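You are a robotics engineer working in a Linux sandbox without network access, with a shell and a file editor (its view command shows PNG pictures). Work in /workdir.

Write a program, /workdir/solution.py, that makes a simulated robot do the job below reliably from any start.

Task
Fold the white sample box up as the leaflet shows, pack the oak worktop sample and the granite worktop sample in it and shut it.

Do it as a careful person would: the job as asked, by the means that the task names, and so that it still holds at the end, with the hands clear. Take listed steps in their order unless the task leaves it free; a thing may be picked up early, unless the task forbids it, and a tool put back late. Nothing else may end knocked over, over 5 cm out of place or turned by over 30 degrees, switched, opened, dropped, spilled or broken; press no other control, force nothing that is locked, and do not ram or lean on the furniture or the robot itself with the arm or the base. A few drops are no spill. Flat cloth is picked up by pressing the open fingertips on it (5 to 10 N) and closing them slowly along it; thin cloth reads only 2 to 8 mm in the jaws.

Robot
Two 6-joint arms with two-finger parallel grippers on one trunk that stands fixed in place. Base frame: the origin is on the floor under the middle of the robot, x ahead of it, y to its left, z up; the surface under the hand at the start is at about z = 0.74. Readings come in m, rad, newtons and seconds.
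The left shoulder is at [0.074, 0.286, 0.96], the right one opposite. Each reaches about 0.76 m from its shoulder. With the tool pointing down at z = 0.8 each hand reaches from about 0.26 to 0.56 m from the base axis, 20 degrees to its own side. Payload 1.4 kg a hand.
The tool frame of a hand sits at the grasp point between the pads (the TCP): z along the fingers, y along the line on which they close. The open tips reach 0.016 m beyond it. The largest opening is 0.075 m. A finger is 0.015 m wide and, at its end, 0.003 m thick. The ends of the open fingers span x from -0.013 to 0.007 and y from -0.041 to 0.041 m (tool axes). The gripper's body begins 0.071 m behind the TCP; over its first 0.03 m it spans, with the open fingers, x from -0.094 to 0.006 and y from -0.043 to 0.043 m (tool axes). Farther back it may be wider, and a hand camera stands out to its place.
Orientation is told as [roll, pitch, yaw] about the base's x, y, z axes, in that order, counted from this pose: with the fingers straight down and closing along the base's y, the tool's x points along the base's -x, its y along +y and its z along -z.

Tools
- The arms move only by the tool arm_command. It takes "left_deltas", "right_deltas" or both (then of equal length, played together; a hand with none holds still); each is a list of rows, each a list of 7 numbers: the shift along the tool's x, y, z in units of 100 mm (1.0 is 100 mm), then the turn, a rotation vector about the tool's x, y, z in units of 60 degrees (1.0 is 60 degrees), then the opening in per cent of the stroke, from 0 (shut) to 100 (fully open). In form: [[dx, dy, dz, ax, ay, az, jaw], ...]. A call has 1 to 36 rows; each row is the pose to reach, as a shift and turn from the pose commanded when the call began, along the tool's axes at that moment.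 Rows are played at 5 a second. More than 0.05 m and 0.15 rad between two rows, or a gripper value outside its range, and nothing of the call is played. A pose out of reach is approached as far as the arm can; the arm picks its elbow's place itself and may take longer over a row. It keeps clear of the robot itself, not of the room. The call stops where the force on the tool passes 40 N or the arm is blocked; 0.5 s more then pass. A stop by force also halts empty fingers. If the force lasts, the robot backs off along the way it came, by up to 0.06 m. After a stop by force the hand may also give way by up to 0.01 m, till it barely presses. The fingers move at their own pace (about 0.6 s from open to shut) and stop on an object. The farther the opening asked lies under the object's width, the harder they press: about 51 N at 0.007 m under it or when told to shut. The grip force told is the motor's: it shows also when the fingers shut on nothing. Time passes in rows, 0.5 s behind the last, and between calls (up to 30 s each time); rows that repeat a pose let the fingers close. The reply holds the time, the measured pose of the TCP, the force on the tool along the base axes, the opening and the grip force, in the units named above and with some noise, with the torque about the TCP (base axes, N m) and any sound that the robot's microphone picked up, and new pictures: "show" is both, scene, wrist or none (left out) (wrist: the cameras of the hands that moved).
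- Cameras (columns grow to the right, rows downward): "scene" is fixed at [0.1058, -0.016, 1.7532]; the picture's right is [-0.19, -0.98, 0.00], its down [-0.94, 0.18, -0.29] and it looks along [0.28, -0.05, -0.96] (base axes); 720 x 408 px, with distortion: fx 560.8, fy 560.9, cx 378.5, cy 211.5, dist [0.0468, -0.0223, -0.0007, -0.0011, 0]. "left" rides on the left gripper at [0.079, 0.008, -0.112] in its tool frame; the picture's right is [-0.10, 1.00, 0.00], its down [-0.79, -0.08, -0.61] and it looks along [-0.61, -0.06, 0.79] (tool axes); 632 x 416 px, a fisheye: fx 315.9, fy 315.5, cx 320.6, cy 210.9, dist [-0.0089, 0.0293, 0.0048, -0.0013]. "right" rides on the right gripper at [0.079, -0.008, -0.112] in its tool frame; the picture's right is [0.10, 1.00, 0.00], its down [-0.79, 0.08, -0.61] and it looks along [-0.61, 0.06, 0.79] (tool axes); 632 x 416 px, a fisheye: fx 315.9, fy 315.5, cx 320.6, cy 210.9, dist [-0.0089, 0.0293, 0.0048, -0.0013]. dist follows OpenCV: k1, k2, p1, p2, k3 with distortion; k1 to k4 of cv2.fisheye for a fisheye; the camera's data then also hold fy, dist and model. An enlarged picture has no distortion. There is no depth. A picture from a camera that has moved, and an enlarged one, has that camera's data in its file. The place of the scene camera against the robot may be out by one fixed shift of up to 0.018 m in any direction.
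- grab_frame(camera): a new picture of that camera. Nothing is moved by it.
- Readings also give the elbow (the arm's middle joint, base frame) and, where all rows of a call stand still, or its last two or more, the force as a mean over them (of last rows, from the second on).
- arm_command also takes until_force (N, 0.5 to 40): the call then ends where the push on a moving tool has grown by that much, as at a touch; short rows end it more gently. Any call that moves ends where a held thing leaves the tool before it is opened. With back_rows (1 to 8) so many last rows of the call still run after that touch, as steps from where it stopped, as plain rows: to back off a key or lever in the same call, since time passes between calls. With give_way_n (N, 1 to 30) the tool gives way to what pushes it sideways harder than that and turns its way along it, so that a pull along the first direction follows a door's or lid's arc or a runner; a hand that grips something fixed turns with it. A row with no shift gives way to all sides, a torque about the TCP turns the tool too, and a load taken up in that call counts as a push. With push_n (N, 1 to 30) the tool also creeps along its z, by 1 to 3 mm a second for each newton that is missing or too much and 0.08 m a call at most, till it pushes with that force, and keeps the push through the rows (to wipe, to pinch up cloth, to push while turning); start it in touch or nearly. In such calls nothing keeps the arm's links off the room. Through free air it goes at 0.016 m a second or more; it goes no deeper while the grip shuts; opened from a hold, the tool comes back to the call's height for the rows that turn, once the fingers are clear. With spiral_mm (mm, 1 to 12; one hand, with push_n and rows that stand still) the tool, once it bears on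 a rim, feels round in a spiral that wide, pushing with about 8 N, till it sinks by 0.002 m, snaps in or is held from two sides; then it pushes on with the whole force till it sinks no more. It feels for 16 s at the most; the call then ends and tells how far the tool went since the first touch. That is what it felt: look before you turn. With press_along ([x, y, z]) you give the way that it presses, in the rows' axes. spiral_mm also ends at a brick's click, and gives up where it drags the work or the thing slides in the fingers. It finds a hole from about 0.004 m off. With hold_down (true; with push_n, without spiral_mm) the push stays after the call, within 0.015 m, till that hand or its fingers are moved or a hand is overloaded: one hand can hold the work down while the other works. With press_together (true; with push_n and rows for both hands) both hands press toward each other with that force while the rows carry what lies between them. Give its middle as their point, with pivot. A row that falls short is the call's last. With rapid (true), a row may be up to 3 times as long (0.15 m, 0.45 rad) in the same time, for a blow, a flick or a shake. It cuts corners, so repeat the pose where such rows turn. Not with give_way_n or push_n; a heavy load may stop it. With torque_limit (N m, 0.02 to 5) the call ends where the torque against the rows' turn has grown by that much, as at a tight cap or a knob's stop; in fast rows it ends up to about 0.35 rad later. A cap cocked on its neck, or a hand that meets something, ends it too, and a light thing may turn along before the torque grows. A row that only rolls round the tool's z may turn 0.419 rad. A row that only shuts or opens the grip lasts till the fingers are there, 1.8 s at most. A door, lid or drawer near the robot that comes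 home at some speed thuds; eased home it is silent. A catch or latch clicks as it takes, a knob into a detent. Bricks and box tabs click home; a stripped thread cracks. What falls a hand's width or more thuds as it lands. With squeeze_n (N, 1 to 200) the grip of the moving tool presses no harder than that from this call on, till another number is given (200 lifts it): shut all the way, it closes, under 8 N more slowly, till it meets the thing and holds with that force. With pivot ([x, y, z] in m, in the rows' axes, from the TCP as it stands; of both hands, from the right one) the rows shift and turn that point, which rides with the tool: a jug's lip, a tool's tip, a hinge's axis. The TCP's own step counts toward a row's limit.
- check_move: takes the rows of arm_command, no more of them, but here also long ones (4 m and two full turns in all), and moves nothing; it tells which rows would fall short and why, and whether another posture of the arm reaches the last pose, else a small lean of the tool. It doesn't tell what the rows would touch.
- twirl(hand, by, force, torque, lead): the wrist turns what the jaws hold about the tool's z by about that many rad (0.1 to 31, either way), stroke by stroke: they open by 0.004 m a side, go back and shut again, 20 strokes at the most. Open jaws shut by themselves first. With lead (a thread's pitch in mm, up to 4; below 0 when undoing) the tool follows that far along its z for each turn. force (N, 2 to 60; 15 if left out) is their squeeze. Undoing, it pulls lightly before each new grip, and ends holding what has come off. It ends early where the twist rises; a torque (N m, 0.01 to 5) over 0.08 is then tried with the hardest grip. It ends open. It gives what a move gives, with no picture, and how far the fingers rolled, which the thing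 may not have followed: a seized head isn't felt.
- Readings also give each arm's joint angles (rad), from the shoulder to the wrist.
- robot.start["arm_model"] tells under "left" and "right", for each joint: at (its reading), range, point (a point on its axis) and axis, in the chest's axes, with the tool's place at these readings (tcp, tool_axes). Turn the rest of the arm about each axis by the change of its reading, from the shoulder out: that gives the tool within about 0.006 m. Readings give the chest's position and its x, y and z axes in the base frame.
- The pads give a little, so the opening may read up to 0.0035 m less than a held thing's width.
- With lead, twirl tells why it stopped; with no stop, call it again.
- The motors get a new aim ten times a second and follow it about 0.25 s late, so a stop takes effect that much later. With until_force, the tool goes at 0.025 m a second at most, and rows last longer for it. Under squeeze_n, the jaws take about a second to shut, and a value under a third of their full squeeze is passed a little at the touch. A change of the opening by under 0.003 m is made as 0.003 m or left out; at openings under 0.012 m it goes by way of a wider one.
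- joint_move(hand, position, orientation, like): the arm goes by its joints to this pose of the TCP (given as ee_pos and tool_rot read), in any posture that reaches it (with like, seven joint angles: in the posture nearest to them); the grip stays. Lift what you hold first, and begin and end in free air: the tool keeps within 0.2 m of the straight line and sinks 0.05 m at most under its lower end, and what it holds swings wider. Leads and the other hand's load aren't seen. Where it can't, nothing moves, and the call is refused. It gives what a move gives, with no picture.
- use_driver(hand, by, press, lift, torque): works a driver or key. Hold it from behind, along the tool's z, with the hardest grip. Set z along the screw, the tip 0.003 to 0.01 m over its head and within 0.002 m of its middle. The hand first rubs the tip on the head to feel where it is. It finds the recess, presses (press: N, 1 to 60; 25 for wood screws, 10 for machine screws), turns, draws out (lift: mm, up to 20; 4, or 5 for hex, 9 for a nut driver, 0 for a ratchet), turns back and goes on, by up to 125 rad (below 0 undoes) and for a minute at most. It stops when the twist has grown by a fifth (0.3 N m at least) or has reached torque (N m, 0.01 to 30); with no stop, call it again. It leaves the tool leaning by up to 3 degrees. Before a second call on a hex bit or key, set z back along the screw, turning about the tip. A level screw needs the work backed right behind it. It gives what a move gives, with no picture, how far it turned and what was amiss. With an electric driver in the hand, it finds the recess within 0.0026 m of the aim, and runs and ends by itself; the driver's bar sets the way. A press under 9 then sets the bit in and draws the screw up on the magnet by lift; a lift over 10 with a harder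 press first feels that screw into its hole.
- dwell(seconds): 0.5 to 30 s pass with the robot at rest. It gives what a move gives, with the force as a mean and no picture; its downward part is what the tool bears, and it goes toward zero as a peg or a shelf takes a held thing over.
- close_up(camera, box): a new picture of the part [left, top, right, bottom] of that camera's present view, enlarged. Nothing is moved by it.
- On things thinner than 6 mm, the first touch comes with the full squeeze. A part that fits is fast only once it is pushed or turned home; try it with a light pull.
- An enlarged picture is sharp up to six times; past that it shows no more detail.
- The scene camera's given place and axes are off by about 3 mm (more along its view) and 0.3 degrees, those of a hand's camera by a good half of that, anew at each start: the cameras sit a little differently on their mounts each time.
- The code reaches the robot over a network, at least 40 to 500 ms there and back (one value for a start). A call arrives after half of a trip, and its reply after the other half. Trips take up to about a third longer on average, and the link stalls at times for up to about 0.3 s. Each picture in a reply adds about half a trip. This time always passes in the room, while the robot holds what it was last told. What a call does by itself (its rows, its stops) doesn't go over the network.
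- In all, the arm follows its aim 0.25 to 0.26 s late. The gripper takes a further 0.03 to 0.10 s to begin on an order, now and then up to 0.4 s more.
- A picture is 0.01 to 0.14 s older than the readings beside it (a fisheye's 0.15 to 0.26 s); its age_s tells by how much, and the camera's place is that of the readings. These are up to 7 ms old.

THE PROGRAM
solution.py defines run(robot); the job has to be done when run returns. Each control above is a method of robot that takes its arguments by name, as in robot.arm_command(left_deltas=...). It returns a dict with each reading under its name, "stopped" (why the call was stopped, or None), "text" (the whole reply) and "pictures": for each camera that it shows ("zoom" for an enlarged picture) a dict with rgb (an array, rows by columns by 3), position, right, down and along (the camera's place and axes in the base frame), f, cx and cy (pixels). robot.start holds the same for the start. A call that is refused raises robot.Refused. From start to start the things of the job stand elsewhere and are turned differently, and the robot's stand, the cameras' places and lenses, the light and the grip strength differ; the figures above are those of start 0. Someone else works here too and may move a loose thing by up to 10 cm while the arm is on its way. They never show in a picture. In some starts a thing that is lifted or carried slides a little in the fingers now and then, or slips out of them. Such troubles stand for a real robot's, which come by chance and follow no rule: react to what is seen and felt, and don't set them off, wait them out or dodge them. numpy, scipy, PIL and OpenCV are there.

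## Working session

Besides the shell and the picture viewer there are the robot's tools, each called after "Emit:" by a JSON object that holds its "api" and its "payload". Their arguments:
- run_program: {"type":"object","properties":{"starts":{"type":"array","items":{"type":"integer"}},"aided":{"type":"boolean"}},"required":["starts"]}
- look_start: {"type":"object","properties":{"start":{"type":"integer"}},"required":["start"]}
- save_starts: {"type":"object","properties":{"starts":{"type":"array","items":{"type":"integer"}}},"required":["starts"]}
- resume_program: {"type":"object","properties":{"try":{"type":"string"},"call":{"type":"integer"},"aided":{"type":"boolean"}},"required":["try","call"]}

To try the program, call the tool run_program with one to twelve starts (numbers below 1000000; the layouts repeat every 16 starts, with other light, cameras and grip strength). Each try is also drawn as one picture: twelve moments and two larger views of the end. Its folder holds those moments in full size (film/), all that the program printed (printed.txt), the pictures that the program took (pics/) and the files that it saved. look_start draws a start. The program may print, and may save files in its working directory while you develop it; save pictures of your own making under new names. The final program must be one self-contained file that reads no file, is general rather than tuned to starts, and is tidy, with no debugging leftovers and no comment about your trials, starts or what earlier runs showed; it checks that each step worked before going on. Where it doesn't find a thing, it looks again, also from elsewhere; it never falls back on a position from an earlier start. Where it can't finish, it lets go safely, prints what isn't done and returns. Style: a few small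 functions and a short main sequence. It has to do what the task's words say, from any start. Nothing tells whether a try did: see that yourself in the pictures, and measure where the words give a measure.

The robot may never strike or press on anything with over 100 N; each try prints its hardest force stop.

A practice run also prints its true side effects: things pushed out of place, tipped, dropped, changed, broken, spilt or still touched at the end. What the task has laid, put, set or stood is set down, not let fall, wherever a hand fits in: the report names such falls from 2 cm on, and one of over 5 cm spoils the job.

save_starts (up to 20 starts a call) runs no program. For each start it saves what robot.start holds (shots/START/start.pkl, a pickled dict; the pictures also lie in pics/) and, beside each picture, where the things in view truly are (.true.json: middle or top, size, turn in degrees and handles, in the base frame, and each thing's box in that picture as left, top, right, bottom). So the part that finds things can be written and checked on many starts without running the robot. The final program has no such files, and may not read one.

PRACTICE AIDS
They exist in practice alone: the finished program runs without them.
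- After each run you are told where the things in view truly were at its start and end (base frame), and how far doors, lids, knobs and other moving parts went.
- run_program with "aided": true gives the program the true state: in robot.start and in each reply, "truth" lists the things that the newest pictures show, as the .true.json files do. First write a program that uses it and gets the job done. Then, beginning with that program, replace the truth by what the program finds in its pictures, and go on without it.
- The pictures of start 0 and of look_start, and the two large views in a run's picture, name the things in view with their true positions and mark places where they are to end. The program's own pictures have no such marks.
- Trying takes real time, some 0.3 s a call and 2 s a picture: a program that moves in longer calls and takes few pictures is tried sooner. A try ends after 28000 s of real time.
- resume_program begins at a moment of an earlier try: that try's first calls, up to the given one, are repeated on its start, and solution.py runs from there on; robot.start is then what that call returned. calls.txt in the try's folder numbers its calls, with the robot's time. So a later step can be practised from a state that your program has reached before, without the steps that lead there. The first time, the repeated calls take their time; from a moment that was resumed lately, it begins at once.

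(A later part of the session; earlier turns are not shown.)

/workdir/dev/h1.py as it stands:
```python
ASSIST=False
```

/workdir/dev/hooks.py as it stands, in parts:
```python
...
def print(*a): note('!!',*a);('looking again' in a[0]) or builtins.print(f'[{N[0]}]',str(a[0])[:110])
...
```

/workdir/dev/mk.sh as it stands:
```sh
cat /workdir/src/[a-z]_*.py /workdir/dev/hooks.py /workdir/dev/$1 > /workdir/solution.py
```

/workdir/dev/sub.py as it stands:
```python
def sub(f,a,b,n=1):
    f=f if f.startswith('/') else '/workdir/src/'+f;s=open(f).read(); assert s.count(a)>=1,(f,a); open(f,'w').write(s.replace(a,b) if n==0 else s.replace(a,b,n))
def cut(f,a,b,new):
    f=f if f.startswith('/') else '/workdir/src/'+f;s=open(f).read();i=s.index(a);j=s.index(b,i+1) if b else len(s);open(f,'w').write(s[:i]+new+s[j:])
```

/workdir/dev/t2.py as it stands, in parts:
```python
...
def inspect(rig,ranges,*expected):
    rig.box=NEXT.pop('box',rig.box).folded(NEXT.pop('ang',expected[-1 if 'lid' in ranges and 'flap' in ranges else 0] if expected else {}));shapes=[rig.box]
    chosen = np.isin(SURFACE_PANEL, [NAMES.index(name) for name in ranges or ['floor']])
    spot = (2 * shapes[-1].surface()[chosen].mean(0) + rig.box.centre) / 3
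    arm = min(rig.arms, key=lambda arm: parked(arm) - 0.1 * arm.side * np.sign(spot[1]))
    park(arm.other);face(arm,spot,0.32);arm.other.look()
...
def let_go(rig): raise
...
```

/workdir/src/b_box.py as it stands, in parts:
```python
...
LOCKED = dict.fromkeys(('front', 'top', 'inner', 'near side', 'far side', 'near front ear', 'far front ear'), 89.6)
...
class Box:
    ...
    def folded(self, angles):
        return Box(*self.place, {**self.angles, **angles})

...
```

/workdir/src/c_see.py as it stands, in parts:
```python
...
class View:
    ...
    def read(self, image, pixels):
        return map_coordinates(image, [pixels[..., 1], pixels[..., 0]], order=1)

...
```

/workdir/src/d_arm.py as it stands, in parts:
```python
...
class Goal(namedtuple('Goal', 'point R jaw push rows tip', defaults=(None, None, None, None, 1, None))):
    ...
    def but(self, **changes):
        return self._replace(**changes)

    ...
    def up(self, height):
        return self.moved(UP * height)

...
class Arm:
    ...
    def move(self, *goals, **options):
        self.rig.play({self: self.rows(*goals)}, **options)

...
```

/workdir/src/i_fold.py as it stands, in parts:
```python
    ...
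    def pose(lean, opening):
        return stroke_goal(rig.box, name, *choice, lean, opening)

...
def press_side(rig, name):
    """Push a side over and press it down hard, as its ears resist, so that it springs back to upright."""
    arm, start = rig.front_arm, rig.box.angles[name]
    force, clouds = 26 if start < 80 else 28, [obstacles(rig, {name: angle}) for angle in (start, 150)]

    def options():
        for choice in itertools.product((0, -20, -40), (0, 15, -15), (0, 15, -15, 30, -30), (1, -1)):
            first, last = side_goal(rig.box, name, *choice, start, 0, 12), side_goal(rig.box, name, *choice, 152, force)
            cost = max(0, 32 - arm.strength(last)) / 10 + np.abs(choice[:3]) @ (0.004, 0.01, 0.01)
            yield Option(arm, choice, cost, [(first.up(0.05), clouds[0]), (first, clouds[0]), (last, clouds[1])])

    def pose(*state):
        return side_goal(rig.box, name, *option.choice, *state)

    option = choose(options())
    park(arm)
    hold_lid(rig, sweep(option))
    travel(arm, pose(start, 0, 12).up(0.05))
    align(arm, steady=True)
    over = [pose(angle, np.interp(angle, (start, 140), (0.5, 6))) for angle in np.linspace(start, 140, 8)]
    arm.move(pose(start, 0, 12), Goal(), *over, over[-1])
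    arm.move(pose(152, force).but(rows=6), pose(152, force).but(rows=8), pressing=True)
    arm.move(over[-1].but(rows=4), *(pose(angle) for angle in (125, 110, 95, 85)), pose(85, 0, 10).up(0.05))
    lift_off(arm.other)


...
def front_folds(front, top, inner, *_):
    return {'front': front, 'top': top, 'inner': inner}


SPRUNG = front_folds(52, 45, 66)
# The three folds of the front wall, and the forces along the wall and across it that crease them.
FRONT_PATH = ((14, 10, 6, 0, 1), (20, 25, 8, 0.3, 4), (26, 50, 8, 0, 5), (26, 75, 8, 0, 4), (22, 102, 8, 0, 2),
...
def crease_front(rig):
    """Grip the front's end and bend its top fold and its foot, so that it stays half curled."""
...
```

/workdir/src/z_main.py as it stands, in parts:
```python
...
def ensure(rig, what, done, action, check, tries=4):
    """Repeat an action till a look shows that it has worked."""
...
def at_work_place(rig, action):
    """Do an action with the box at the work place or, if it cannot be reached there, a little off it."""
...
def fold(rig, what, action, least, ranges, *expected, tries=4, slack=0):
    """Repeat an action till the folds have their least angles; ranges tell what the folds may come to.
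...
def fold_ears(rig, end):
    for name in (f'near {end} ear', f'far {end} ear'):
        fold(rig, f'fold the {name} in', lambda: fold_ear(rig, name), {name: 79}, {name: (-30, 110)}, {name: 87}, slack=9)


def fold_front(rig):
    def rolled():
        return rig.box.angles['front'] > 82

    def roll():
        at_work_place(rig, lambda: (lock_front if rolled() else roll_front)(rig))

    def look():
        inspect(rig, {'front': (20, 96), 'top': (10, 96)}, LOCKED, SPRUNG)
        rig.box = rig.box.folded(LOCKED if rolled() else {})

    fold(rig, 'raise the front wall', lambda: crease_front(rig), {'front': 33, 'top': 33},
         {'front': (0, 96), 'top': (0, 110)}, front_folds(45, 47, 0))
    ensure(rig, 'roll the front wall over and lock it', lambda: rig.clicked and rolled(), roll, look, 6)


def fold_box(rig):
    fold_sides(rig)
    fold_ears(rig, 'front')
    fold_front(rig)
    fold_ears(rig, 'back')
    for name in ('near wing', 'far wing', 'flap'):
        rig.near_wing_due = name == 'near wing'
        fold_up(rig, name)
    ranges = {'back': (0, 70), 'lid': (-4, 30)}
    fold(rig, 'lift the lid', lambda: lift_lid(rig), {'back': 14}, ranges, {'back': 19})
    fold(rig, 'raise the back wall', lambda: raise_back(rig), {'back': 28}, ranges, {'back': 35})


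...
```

```bash
cd /workdir/dev; cat > /tmp/p.py <<'E'
exec(open('sub.py').read())
sub('i_fold.py','''    arm.move(pose(152, force).but(rows=6), pose(152, force).but(rows=8), pressing=True)
    arm.move(over[-1].but(rows=4), *(pose(angle) for angle in (125, 110, 95, 85)), pose(85, 0, 10).up(0.05))
''','''    arm.move(pose(152, force).but(rows=6), pose(152, force).but(rows=11), over[-1].but(rows=4),
             *(pose(angle) for angle in (125, 110, 95, 85)), pose(85, 0, 10).up(0.05))
''')
E
python /tmp/p.py; cat > h2.py <<'E'
FROM=('127_start1',238);WATCH=('press_side',);ASSIST=False
def main(rig):
  for k in range(2):
    try: press_side(rig,'far side')
    except Setback as e: print(str(e));let_go(rig)
    inspect(rig,{'far side':(10,100)})
E
sh mk.sh h2.py
```

```text
(no output)
```

Emit:
{"api": "resume_program", "payload": {"try": "127_start1", "call": 238, "aided": true}}

```text
start 1: the program ran to its end; ended at 810 s after 34 calls; force stops 0; side effects: none; picture: runs/131_start1/film.png
truly, at the start (base frame, m): white sample box middle [0.524, 0.003, 0.741], turned 29.0 degrees; oak worktop sample middle [0.46, 0.45, 0.75], turned 71.0 degrees; white sample box inside top [0.523, 0.004, 0.743], turned 29.0 degrees; granite worktop sample middle [0.559, -0.318, 0.75], turned 174.0 degrees; white sample box left lid wing middle [0.339, 0.13, 0.741], turned to 0.0 degrees (shut 90.0, open 0.0); white sample box lid flap middle [0.385, 0.256, 0.741], turned to 0.0 degrees (shut 90.0, open 0.0); white sample box lid middle [0.429, 0.176, 0.741], turned to -0.0 degrees (shut 90.0, open 0.0); white sample box left side middle [0.427, -0.051, 0.741], turned to 0.0 degrees (shut 90.0, open 0.0); white sample box left back ear middle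 [0.378, 0.038, 0.741], turned to 0.0 degrees (shut 90.0, open 0.0); white sample box back wall middle [0.475, 0.092, 0.741], turned to -0.0 degrees (shut 90.0, open 0.0); white sample box left front ear middle [0.476, -0.141, 0.741], turned to -0.0 degrees (shut 90.0, open 0.0); white sample box right lid wing middle [0.516, 0.227, 0.741], turned to 0.0 degrees (shut 90.0, open 0.0); white sample box right back ear middle [0.573, 0.144, 0.741], turned to 0.0 degrees (shut 90.0, open 0.0); white sample box front wall middle [0.573, -0.086, 0.741], turned to -0.0 degrees (shut 90.0, open 0.0); white sample box wall top middle [0.586, -0.11, 0.741], turned to -0.0 degrees (shut 90.0, open 0.0); white sample box inner wall middle [0.599, -0.134, 0.741], turned to -0.0 degrees (shut 90.0, open 0.0)
truly, at the end (base frame, m): white sample box middle [0.403, -0.032, 0.742], turned -2.0 degrees; oak worktop sample middle [0.46, 0.45, 0.75], turned 71.0 degrees; white sample box inside top [0.403, -0.031, 0.743], turned -2.0 degrees; granite worktop sample middle [0.463, -0.434, 0.75], turned 90.0 degrees; white sample box left side middle [0.315, -0.029, 0.766], turned to 86.6 degrees (shut 90.0, open 0.0); white sample box right side middle [0.491, -0.036, 0.766], turned to 86.2 degrees (shut 90.0, open 0.0); white sample box left front ear middle [0.3, -0.128, 0.765], turned to -23.4 degrees (shut 90.0, open 0.0); white sample box front wall middle [0.399, -0.133, 0.742], turned to 0.2 degrees (shut 90.0, open 0.0); white sample box right front ear middle [0.493, -0.138, 0.766], turned to -11.3 degrees (shut 90.0, open 0.0); white sample box wall top middle [0.398, -0.161, 0.742], turned to -0.0 degrees (shut 90.0, open 0.0); white sample box left back ear middle [0.308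, 0.07, 0.765], turned to -23.7 degrees (shut 90.0, open 0.0); white sample box back wall middle [0.407, 0.069, 0.742], turned to -0.1 degrees (shut 90.0, open 0.0); white sample box inner wall middle [0.397, -0.189, 0.742], turned to 0.0 degrees (shut 90.0, open 0.0); white sample box right back ear middle [0.501, 0.064, 0.766], turned to -11.5 degrees (shut 90.0, open 0.0); white sample box lid flap middle [0.415, 0.256, 0.742], turned to 0.1 degrees (shut 90.0, open 0.0); white sample box lid middle [0.411, 0.165, 0.741], turned to 0.0 degrees (shut 90.0, open 0.0)
truly, parts that move: white sample box left lid wing turns from 90 (shut) to 0 (open) degrees: 0 at the start, 0 to 0 on the way, 0 at the end; white sample box lid flap turns from 90 (shut) to 0 (open) degrees: 0 at the start, 0 to 0.1 on the way, 0.1 at the end; white sample box lid turns from 90 (shut) to 0 (open) degrees: -0 at the start, -0 to 0.1 on the way, 0 at the end; white sample box left side turns from 90 (shut) to 0 (open) degrees: 0 at the start, 0 to 86.6 on the way, 86.6 at the end; white sample box left back ear turns from 90 (shut) to 0 (open) degrees: 0 at the start, -23.8 to 0 on the way, -23.7 at the end; white sample box back wall turns from 90 (shut) to 0 (open) degrees: -0 at the start, -0.1 to -0 on the way, -0.1 at the end; white sample box left front ear turns from 90 (shut) to 0 (open) degrees: -0 at the start, -23.5 to -0 on the way, -23.4 at the end; white sample box right lid wing turns from 90 (shut) to 0 (open) degrees: 0 at the start, 0 to 0.5 on the way, 0.5 at the end
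```

```bash
cd /workdir; cat runs/131_start1/dbg.txt | cut -c1-220
```

```text
[238]  plan press_side right (0, -15, 15, -1) 1.62
[239]  plan hold left ((0, 215, 3), 15, 0, 0) 1.96
[241]  align hold l [-1.9 -0.5 -0.2] [-0.1  0.3  0.2 -0.4 -0.2  0. ] err [-9.3  2.6] -0.3
[242]    hold l [ -3.  218.3   0.8] aim [  0. 215.   3.] F [ 0.7 -1.  15.1] o 0.0
[243]    peek  err [-9.3  2.6] -0.3 
[245]  align press_side r [0. 0. 0.] [-3.1 -0.1 -0.4  0.1 -0.1 -0.2] err [-9.3  2.6] -0.3
[246]    press_side r [53.9 -2.2 24.3] aim [55.8 -0.  28.9] F [5.3 0.7 3.4] o 0.0
[247]    peek  err [1.7 2.6] 1.7 fs=125.5
[248]    press_side r [103.2  -0.6  90.2] aim [102.1  -0.   91.3] F [ 0.3 -0.4 -1.2] o 0.0
[249]    peek  err [8.7 2.6] 3.7 fs=80.8 ffe=-3.0 fbe=-3.1
[250]    lift_off l [ -5.2 219.2  87.7] aim [ -5.8 217.8  87.5] F [ 0.7 -0.3 -2. ] o 0.0
[251]    peek  err [8.7 2.6] 3.7 
[255] see fs=82/81 moved [-15.    1.5  -3.6] err [-6.3  4.1] 0.1 0.98 0.82
[255]  plan press_side right (0, -15, 0, -1) 1.78
[256]  plan hold left ((0, 215, 3), 15, 0, 270) 1.91
[258]  align hold l [-3.7 -1.  -0.4] [-0.2  0.6 -0.  -0.1 -0.3 -0.1] err [-10.1   3.1] -0.3
[259]    hold l [ -1.7 218.7  -0. ] aim [  0. 215.   3.] F [-0.1 -0.1 16. ] o 0.0
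[260]    peek  err [-10.1   3.1] -0.3 
[262]  align press_side r [0. 0. 0.] [-3.8 -0.6 -0.7  0.3 -0.2 -0.4] err [-10.1   3.1] -0.3
[263]    press_side r [54.  -2.  24.5] aim [55.8 -0.  28.9] F [6.9 2.  4.2] o 0.0
[264]    peek  err [-10.1   3.1] -0.3 fs=138.4 ffe=-5.7 fbe=-5.9
[265]    press_side r [102.8   0.5  89. ] aim [102.1  -0.   91.3] F [-3.2 -2.5 -0.8] o 0.0
[266]    peek  err [-7.1  2.1] -0.3 fs=86.2 ffe=-11.3 fbe=-11.5
[267]    lift_off l [ -3.9 217.9  85.7] aim [ -5.  219.9  86.3] F [-1.3  0.4 -2.2] o 0.0
[268]    peek  err [-7.1  2.1] -0.3 
[272] see fs=88/86 ffe=-3/-11* moved [ 0.4  0.4 -0.2] err [-6.6  2.5] -0.5 0.92 0.82
[272] real 83
```

```bash
cd /workdir/dev; cat ../src/b_box.py | sed -n 1,75p; cat ../src/j_lid.py
```

```text
# ------------------------------------------------------------------- the box

CARD = 2.8
Panel = namedtuple('Panel', 'parent hinge outward outline')


def rectangle(x0, x1, y0, y1):
    return [(x0, y0), (x1, y0), (x1, y1), (x0, y1)]


def symmetric(half):
    return half + [(-x, y) for x, y in half[::-1]]


def blank():
    """The panels as they lie flat, parents first."""
    inner = [(31, -181), (34, -184), (63, -184), (66, -181), (81.5, -181), (83.5, -132.3)]
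    panels = {
        'floor': Panel(None, 0, (0, 0), rectangle(-86.4, 86.4, -76.5, 76.7)),
        'front': Panel('floor', 76.5, (0, -1), rectangle(-88.5, 88.5, -125.5, -76.5)),
        'top': Panel('front', 125.5, (0, -1), rectangle(-83.5, 83.5, -132.3, -125.5)),
        'inner': Panel('top', 132.3, (0, -1), symmetric(inner)),
        'back': Panel('floor', 76.7, (0, 1), rectangle(-87.5, 87.5, 76.7, 125.7)),
        'lid': Panel('back', 125.7, (0, 1), rectangle(-83, 83, 125.7, 268.7)),
        'flap': Panel('lid', 268.7, (0, 1), symmetric([(78, 268.7), (78, 271.5), (66, 312)]))}
    front_ear = [(90, -73.3), (90, -134), (124, -134), (134.5, -114), (134.5, -73.3)]
    back_ear = [(90, 73.3), (134.5, 73.3), (134.5, 112), (124, 131), (90, 131)]
    wing = [(82.1, 133.5), (90, 134.5), (100, 141), (110, 154), (124, 178), (124, 249), (82.1, 264)]
    for where, s in (('near', -1), ('far', 1)):
        side = where + ' side'
        for name, parent, hinge, outward, outline in (
                (side, 'floor', 86.4, (s, 0), rectangle(86.4, 136.5, -74.5, 74.5)),
                (where + ' front ear', side, 73.3, (0, -1), front_ear),
                (where + ' back ear', side, 73.3, (0, 1), back_ear),
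                (where + ' wing', 'lid', 82.1, (s, 0), wing)):
            panels[name] = Panel(parent, hinge, outward, [(s * x, y) for x, y in outline])
    return panels


PANELS = blank()
NAMES = list(PANELS)
# The folds that are held square once the front wall is rolled over.
LOCKED = dict.fromkeys(('front', 'top', 'inner', 'near side', 'far side', 'near front ear', 'far front ear'), 89.6)


def panel_map():
    """Half-millimetre raster of the flat blank that holds each panel's number."""
    raster = np.full((1200, 600), -1, np.int16)
    for k, panel in enumerate(PANELS.values()):
        cv2.fillPoly(raster, [np.int32(np.round((np.array(panel.outline) + (150, 250)) * 2))], k)
    return raster


PANEL_MAP = panel_map()


def panel_at(flat):
    column = np.clip(flat[..., 0] * 2000 + 300.5, 0, 599).astype(int)
    return PANEL_MAP[np.clip(flat[..., 1] * 2000 + 500.5, 0, 1199).astype(int), column]


def rim_points(step=5):
    """Points round every panel: its number, place, outward normal and whether it is a cut edge."""
    found = []
    for k, (name, panel) in enumerate(PANELS.items()):
        outline = np.c_[panel.outline, np.zeros(len(panel.outline))]
        joined = [i for i, n in enumerate(NAMES) if n == panel.parent or PANELS[n].parent == name]
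        sense = np.sign(cv2.contourArea(np.float32(panel.outline), True))
        for a, b in zip(outline, np.roll(outline, -1, 0)):
            normal, count = sense * np.cross(unit(b - a), UP), int(np.linalg.norm(b - a) / step)
            for i in range(count):
                point = (a + (b - a) * (i + 0.5) / count) * MM
                found.append((k, point, normal, panel_at(point + 2 * MM * normal) not in joined))
    return [np.array(column) for column in zip(*found)]

# ------------------------------------------------------------------- the lid

def hold_floor(rig, busy):
    park(rig.lid_arm)
    hold(rig.front_arm, [(0, 10, 3), (0, -10, 3)], 14, -1, (45, 38, 52), busy)


def lift_lid(rig, goal=60):
    """Lift the flat lid by a wing, far enough for the fingers to get under it afterwards."""
    arm, rest = rig.lid_arm, 0.6 * (goal - 22)
    shapes = [rig.box.folded({'back': angle}) for angle in (*np.linspace(0, goal, 5), rest)]
    option = choose(option for name, s in (('near wing', -1), ('far wing', 1)) for option in grip_options(
        arm, shapes, name, [(113 * s, 238)], (-s, 0), [skew * s for skew in (35, 50, 20, 60)],
        lambda skew, flip: abs(abs(skew) - 40) / 100))
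    hold_floor(rig, sweep(option))
    pose = take(option, {}, 34)
    there = [pose({'back': angle}).but(push=rig.box.way(0, -sin(angle), cos(angle)))
             for angle in np.linspace(0, goal, 9)[1:]]
    back = [pose({'back': angle}) for angle in np.linspace(goal, rest, 5)[1:]]
    arm.move(*there, there[-1].but(push=1.3 * there[-1].push, rows=3), *back, *letting_go(back[-1], 30))
    lift_off(rig.front_arm)


def push_goal(box, back, lid, heading, spin, gap=0):
    """The pose in which the shut fingertips push the lid from behind, or wait a gap short of it."""
    point, axes = box.folded({'back': back, 'lid': lid}).on('lid', 0, 247.7, -1.4 - gap)
    lean, way = np.interp(back + lid, (40, 90, 180), (72, 62, 30)), box.way(sin(heading), -cos(heading), 0)
    R = frame(way * sin(lean) - UP * cos(lean), box.way(-cos(heading), -sin(heading), 0)) @ about(UP, spin * box.lid_side)
    return Goal(point, R, 0, 2 * axes[:, 2] * (gap == 0), 3, leading(R, axes[:, 2]))


def plan_push(rig, path):
    clouds = [obstacles(rig, {'back': back, 'lid': lid}) for back, lid in path]
    return choose(Option(rig.lid_arm, choice, abs(choice[0] - 20) / 100,
                         [(push_goal(rig.box, *folds, *choice), points) for folds, points in zip(path, clouds)])
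                  for choice in itertools.product((20, 0, 35), (0, 90, 180, 270)))


def push_lid(rig, option, path):
    """Push the lid through pairs of angles of the back and the lid."""
    arm = option.arm
    travel(arm, push_goal(rig.box, *path[0], *option.choice, 15).moved(rig.box.way(0, 0.06, 0)))
    goals = [push_goal(rig.box, *folds, *option.choice) for folds in path[1:]]
    arm.move(push_goal(rig.box, *path[0], *option.choice, 15), *goals, goals[-1].but(rows=2))


def raise_back(rig):
    """Push the back wall upright against the ears, and ease it off again."""
    path = [(rig.box.angles['back'], rig.box.angles['lid']), (50, 0), (70, 0), (91, 8)]
    option = plan_push(rig, path)
    hold_floor(rig, sweep(option))
    push_lid(rig, option, path)
    clear = push_goal(rig.box, 36, 0, *option.choice, 10)
    option.arm.move(push_goal(rig.box, 70, 0, *option.choice).but(push=None), clear,
                    clear.moved(rig.box.way(0, 0.05, 0)))
    lift_off(rig.front_arm)


def fork_goal(arm, lid, force=0, reach=60, rise=0, opening=None):
    """The pose with one fingertip on the lid and the other behind the back wall, which it keeps upright."""
    box = arm.rig.box
    point, axes = box.folded({'back': 90, 'lid': lid}).on('lid', 0, 125.7 + reach, -1.4)
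    span = point - box.at(0, 78.6, 38 + rise)
    opening = min(OPEN, opening or np.linalg.norm(span) / MM)
    across = box.way(1, 0, 0) * np.sign(box.way(1, 0, 0) @ arm.aim.R[:, 0])
    z = np.cross(across, span)
    R = frame(-np.sign(z[2]) * z, across)
    return Goal(point, R, opening, 2.5 * axes[:, 2] - box.way(0, force, 0), 4, finger(R, span, opening))


def shut_lid(rig):
    """Bring the lid down with one hand while the other steers its flap in behind the front, then press it home."""
    pusher, guide, angles = rig.lid_arm, rig.front_arm, rig.box.angles
    lid = min(angles['lid'], 42)
    path = [(angles['back'], angles['lid'])] + [(back, lid) for back in (50, 70, 90) if back > angles['back']]
    path += [(90, (lid + 42) / 2), (90, 42)]
    option = plan_push(rig, path)
    park(pusher)
    hold(guide, [(0, -75, 52)], 10, -1, (50,), sweep(option))
    push_lid(rig, option, path)
    pusher.move(fork_goal(pusher, 50, 0, 100, 30, 20), fork_goal(pusher, 56, 0, 60, 20, OPEN),
                fork_goal(pusher, 56, opening=OPEN), fork_goal(pusher, 56))
    box = rig.box

    def flap(angle, gap=0):
        return box.folded({'back': 90, 'lid': 56, 'flap': angle}).on('flap', 0, 298.7, -1.4 - gap)[0]

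    near = flap(angles['flap'], 12)
    guide.move(Goal(box.at(0, -78, 54), rows=3, tip=TIP), Goal(box.at(0, -115, 70)),
               Goal(near - box.way(0, 0.03, 0)), Goal(near))
    stages = [(56, flap(angles['flap']), 0), (56, flap(min(angles['flap'] + 20, 85)), 1.5), (56, flap(90), 3),
              (56, flap(104), 4), (64, box.at(0, -54, 80), 4), (72, box.at(0, -56, 67), 4),
              (80, box.at(0, -58, 59), 4), (85, box.at(0, -62, 58), 3), (86, box.at(0, -76, 60), 0)]
    for part in (stages[:4], *([stage] for stage in stages[4:])):
        rig.play({pusher: pusher.rows(*(fork_goal(pusher, lid, force) for lid, _, force in part)),
                  guide: guide.rows(*(Goal(point, push=box.way(0, force, 0), rows=4) for _, point, force in part))})
    guide.move(Goal(box.at(0, -110, 75)), Goal(box.at(0, -90, 100)), Goal(box.at(0, -50, 88)),
               Goal(box.at(0, -50, 72), rows=3), Goal(box.at(0, -52, 52), push=-4 * UP, rows=6),
               Goal(push=-12 * UP, rows=4))
    start = pusher.relax()
    pusher.move(start.moved(box.way(0, 5, 10) * MM).but(jaw=OPEN), start.up(0.06))
    start = guide.relax()
    guide.move(start.but(rows=6), start.up(0.01).but(rows=6), start.up(0.08))
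```

```bash
cd /workdir/dev; cat > /tmp/p.py <<'E'
exec(open('sub.py').read())
cut('z_main.py','def fold_front(rig):','def fold_box(rig):','''def fold_front(rig):
    def rolled():
        return rig.box.angles['front'] > 82 and rig.box.angles['top'] > 70

    def roll():
        if not rolled():
            fold_ears(rig, 'front')
            fold(rig, 'raise the front wall', lambda: crease_front(rig), {'front': 33, 'top': 33},
                 {'front': (0, 70), 'top': (0, 72)}, CURLED)
        at_work_place(rig, lambda: (lock_front if rolled() else roll_front)(rig))

    def look():
        inspect(rig, {'front': (10, 94), 'top': (10, 94), 'inner': (0, 94)}, LOCKED, SPRUNG, CURLED)
        if rolled():
            rig.box = rig.box.folded(LOCKED)
        else:
            inspect(rig, {'near front ear': (-30, 110), 'far front ear': (-30, 110)})

    ensure(rig, 'roll the front wall over and lock it', lambda: rig.clicked and rolled(), roll, look, 6)


''')
sub('z_main.py',"""    fold_ears(rig, 'front')
    fold_front(rig)
""","""    fold_front(rig)
""")
sub('i_fold.py',"SPRUNG = front_folds(52, 45, 66)\n","CURLED, SPRUNG = front_folds(45, 47, 0), front_folds(52, 45, 66)\n")
E
python /tmp/p.py; sed -n '/^def fold_front/,/^def pack/p' ../src/z_main.py; cat sub.py; sed -n '/^def unfold/,$p' ../src/c_see.py
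```

```text
def fold_front(rig):
    def rolled():
        return rig.box.angles['front'] > 82 and rig.box.angles['top'] > 70

    def roll():
        if not rolled():
            fold_ears(rig, 'front')
            fold(rig, 'raise the front wall', lambda: crease_front(rig), {'front': 33, 'top': 33},
                 {'front': (0, 70), 'top': (0, 72)}, CURLED)
        at_work_place(rig, lambda: (lock_front if rolled() else roll_front)(rig))

    def look():
        inspect(rig, {'front': (10, 94), 'top': (10, 94), 'inner': (0, 94)}, LOCKED, SPRUNG, CURLED)
        if rolled():
            rig.box = rig.box.folded(LOCKED)
        else:
            inspect(rig, {'near front ear': (-30, 110), 'far front ear': (-30, 110)})

    ensure(rig, 'roll the front wall over and lock it', lambda: rig.clicked and rolled(), roll, look, 6)


def fold_box(rig):
    fold_sides(rig)
    fold_front(rig)
    fold_ears(rig, 'back')
    for name in ('near wing', 'far wing', 'flap'):
        rig.near_wing_due = name == 'near wing'
        fold_up(rig, name)
    ranges = {'back': (0, 70), 'lid': (-4, 30)}
    fold(rig, 'lift the lid', lambda: lift_lid(rig), {'back': 14}, ranges, {'back': 19})
    fold(rig, 'raise the back wall', lambda: raise_back(rig), {'back': 28}, ranges, {'back': 35})


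def pack_samples(rig):
def sub(f,a,b,n=1):
    f=f if f.startswith('/') else '/workdir/src/'+f;s=open(f).read(); assert s.count(a)>=1,(f,a); open(f,'w').write(s.replace(a,b) if n==0 else s.replace(a,b,n))
def cut(f,a,b,new):
    f=f if f.startswith('/') else '/workdir/src/'+f;s=open(f).read();i=s.index(a);j=s.index(b,i+1) if b else len(s);open(f,'w').write(s[:i]+new+s[j:])
def unfold(box, views, ranges):
    """Try the folds through their ranges, one after another, for the best evidence."""
    for name in list(ranges) * min(len(ranges), 2):
        trials = [box.folded({name: angle}) for angle in np.arange(ranges[name][0], ranges[name][1] + 1, 2.0)]
        box = max(trials, key=lambda trial: evidence(trial, views))
    return box


CELL = 4 * MM
PLAN = np.stack(np.meshgrid(np.arange(0.06, 0.86, CELL), np.arange(-0.72, 0.72, CELL), indexing='ij'), -1)
Ground = namedtuple('Ground', 'seen paler brighter grain')


def ground(view, height=0.0):
    """The picture laid on the table's plan, its colour and brightness taken against the wood's."""
    pixels = view.project(np.dstack([PLAN, np.full(PLAN.shape[:2], TABLE + height)]))
    seen = view.sees(pixels) & (np.linalg.norm(PLAN - view.eye[:2], axis=2) < 2 * (view.eye[2] - TABLE))
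    detail = np.abs(view.brightness - cv2.medianBlur(view.brightness, 5))
    chroma, brightness, grain = (view.read(image, pixels) for image in (view.chroma, view.brightness, detail))
    usable = seen & (brightness > np.percentile(brightness[seen], 80) - 0.6)
    wood = usable & (chroma < np.percentile(chroma[usable], 20) + 0.12)
    return Ground(seen, chroma - np.median(chroma[wood]), brightness - np.median(brightness[wood]), grain)


def ramp(value, low, high):
    return np.clip((value - low) / (high - low), 0, 1)


def matches(feature, seen, silhouette, yaws):
    """Places (score, x, y, yaw) where a shape is filled with the feature and its surround is not."""
    image, found = np.float32((feature - 0.5) * seen), []
    for yaw in yaws:
        shape = silhouette(yaw)
        ring = cv2.dilate(shape, np.ones((9, 9))) - shape
        score = cv2.filter2D(image, -1, shape / shape.sum() - ring / ring.sum(), borderType=cv2.BORDER_CONSTANT)
        found.append((score.max(), *PLAN[np.unravel_index(score.argmax(), score.shape)], yaw))
    return sorted(found, reverse=True)


def box_silhouette(box, eye, yaw):
    """The box turned to this yaw, as it covers the table round its middle when seen from the eye."""
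    turned = Box(*box.place[:2], yaw, box.angles)
    R, p = turned.frames()
    shape = np.zeros((201, 201), np.float32)
    for k, panel in enumerate(PANELS.values()):
        points = np.array(panel.outline) * MM @ R[k, :, :2].T + p[k]
        flat = eye + (points - eye) * (eye[2] - TABLE) / np.maximum(eye[2] - points[:, 2:], 0.05)
        cv2.fillPoly(shape, [np.int32(np.round((flat - box.centre)[:, 1::-1] / CELL + 100))], 1)
    return shape


def locate(box, view, yaws):
    """Look for the box all over a picture; returns a few likely places, the best first."""
    table = ground(view)
    card = ramp(table.paler, 0.08, 0.22) * ramp(table.brighter, -0.6, -0.3)
    likely = []
    for _, *place in matches(card, table.seen, lambda yaw: box_silhouette(box, view.eye, yaw), yaws):
        if len(likely) < 4 and all(cos(place[2] - other.place[2]) < cos(8) for other in likely):
            likely.append(Box(*place, box.angles))
    return likely


SAMPLE = np.array([100, 52, 20]) * MM


def sample_silhouette(yaw):
    x, y, _ = np.moveaxis(np.dstack([*np.mgrid[-20:21, -20:21], np.zeros((41, 41))]) * CELL @ about(UP, yaw), -1, 0)
    return np.float32(ramp(SAMPLE[0] / 2 - abs(x), -CELL, CELL / 2) * ramp(SAMPLE[1] / 2 - abs(y), -CELL, CELL / 2))


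def spot_sample(name, view, allowed, box):
    """The score and the place (x, y, yaw) of what looks most like the sample, on the table or in the box."""
    height = 0.6 * SAMPLE[2]
    table, near = ground(view, height), np.linalg.norm(PLAN - box.centre[:2], axis=2) < 0.35
    card = np.full(near.shape, np.inf)
    card[near] = box.depths(view.eye, np.c_[PLAN[near], np.full(near.sum(), TABLE + height)]).min(0)
    if name == 'oak':
        feature = ramp(0.15 * np.isfinite(card) - table.paler, 0.05, 0.2) * ramp(table.brighter, -1.5, -1.1)
    else:
        paler, brighter, grain = (cv2.blur(image, (3, 3)) for image in table[1:])
        feature = ramp(paler, 0.05, 0.2) * ramp(-brighter, 0.0, 0.25) * ramp(grain, 0.012, 0.03)
    score, *place = matches(feature, table.seen & allowed & (card > 1), sample_silhouette, range(0, 180, 3))[0]
    return score, np.array(place)


def table_limits(views, box):
    """The x of the table's near edge, and the x and the span in y of the leaflet's foot."""
    flat = np.dstack([PLAN - box.centre[:2], np.zeros(PLAN.shape[:2])]) @ box.axes
    covered = cv2.dilate(np.uint8(panel_at(flat) >= 0), np.ones((5, 5))) > 0
    tables = [ground(view) for view in views]
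    seen = sum(t.seen & ~covered for t in tables)
    bare = sum(t.seen & ~covered & (t.paler < 0.13) & (t.brighter > -0.5) for t in tables)
    x, y = PLAN[:, 0, 0], PLAN[0, :, 1]
    middle = abs(y) < 0.45
    off = (seen[:, middle].sum(1) > 30) & (2 * bare[:, middle].sum(1) < seen[:, middle].sum(1))
    edge = x[off & (x < box.centre[0])].max(initial=0.1)
    pale = np.uint8((2 * bare < seen) & (x[:, None] > box.centre[0]))
    _, labels, stats, _ = cv2.connectedComponentsWithStats(cv2.morphologyEx(pale, cv2.MORPH_OPEN, np.ones((7, 7))))
    widths = [(stats[k, cv2.CC_STAT_WIDTH], k) for k in np.unique(labels[:, abs(y - box.centre[1]) < 0.15])[1:]]
    if not widths:
        return edge, (x[-1], 0, 0)
    leaflet = labels == max(widths)[1]
    foot = x[leaflet.any(1)].min()
    span = y[leaflet[x < foot + 0.06].any(0)]
    return edge, (foot, min(span.min(), span.max() - 0.42), max(span.max(), span.min() + 0.42))
```

```bash
cd /workdir/dev; sh mk.sh h1.py; cat dry.sh; timeout 500 python t2.py '[1]' 2>&1 | tail -5
```

```text
cd /workdir/dev; (python3 t2.py 'range(0,8)' > /tmp/a.txt &  python3 t2.py 'range(8,16)' > /tmp/b.txt; wait); cat /tmp/a.txt /tmp/b.txt | sed "s/'//g; s/oak>\[0.3[3-7], -*0.0[0-9]\], granite>\[0.4[0-9], -*0.0[0-9]\]//" | cut -c1-260
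1 ok ['plan_stroke:0.8', 'granite>[0.45, -0.46]', 'fold_ear:0.7', 'oak>[0.38, -0.03]', 'granite>[0.45, -0.03]'] 343 3982 9
```

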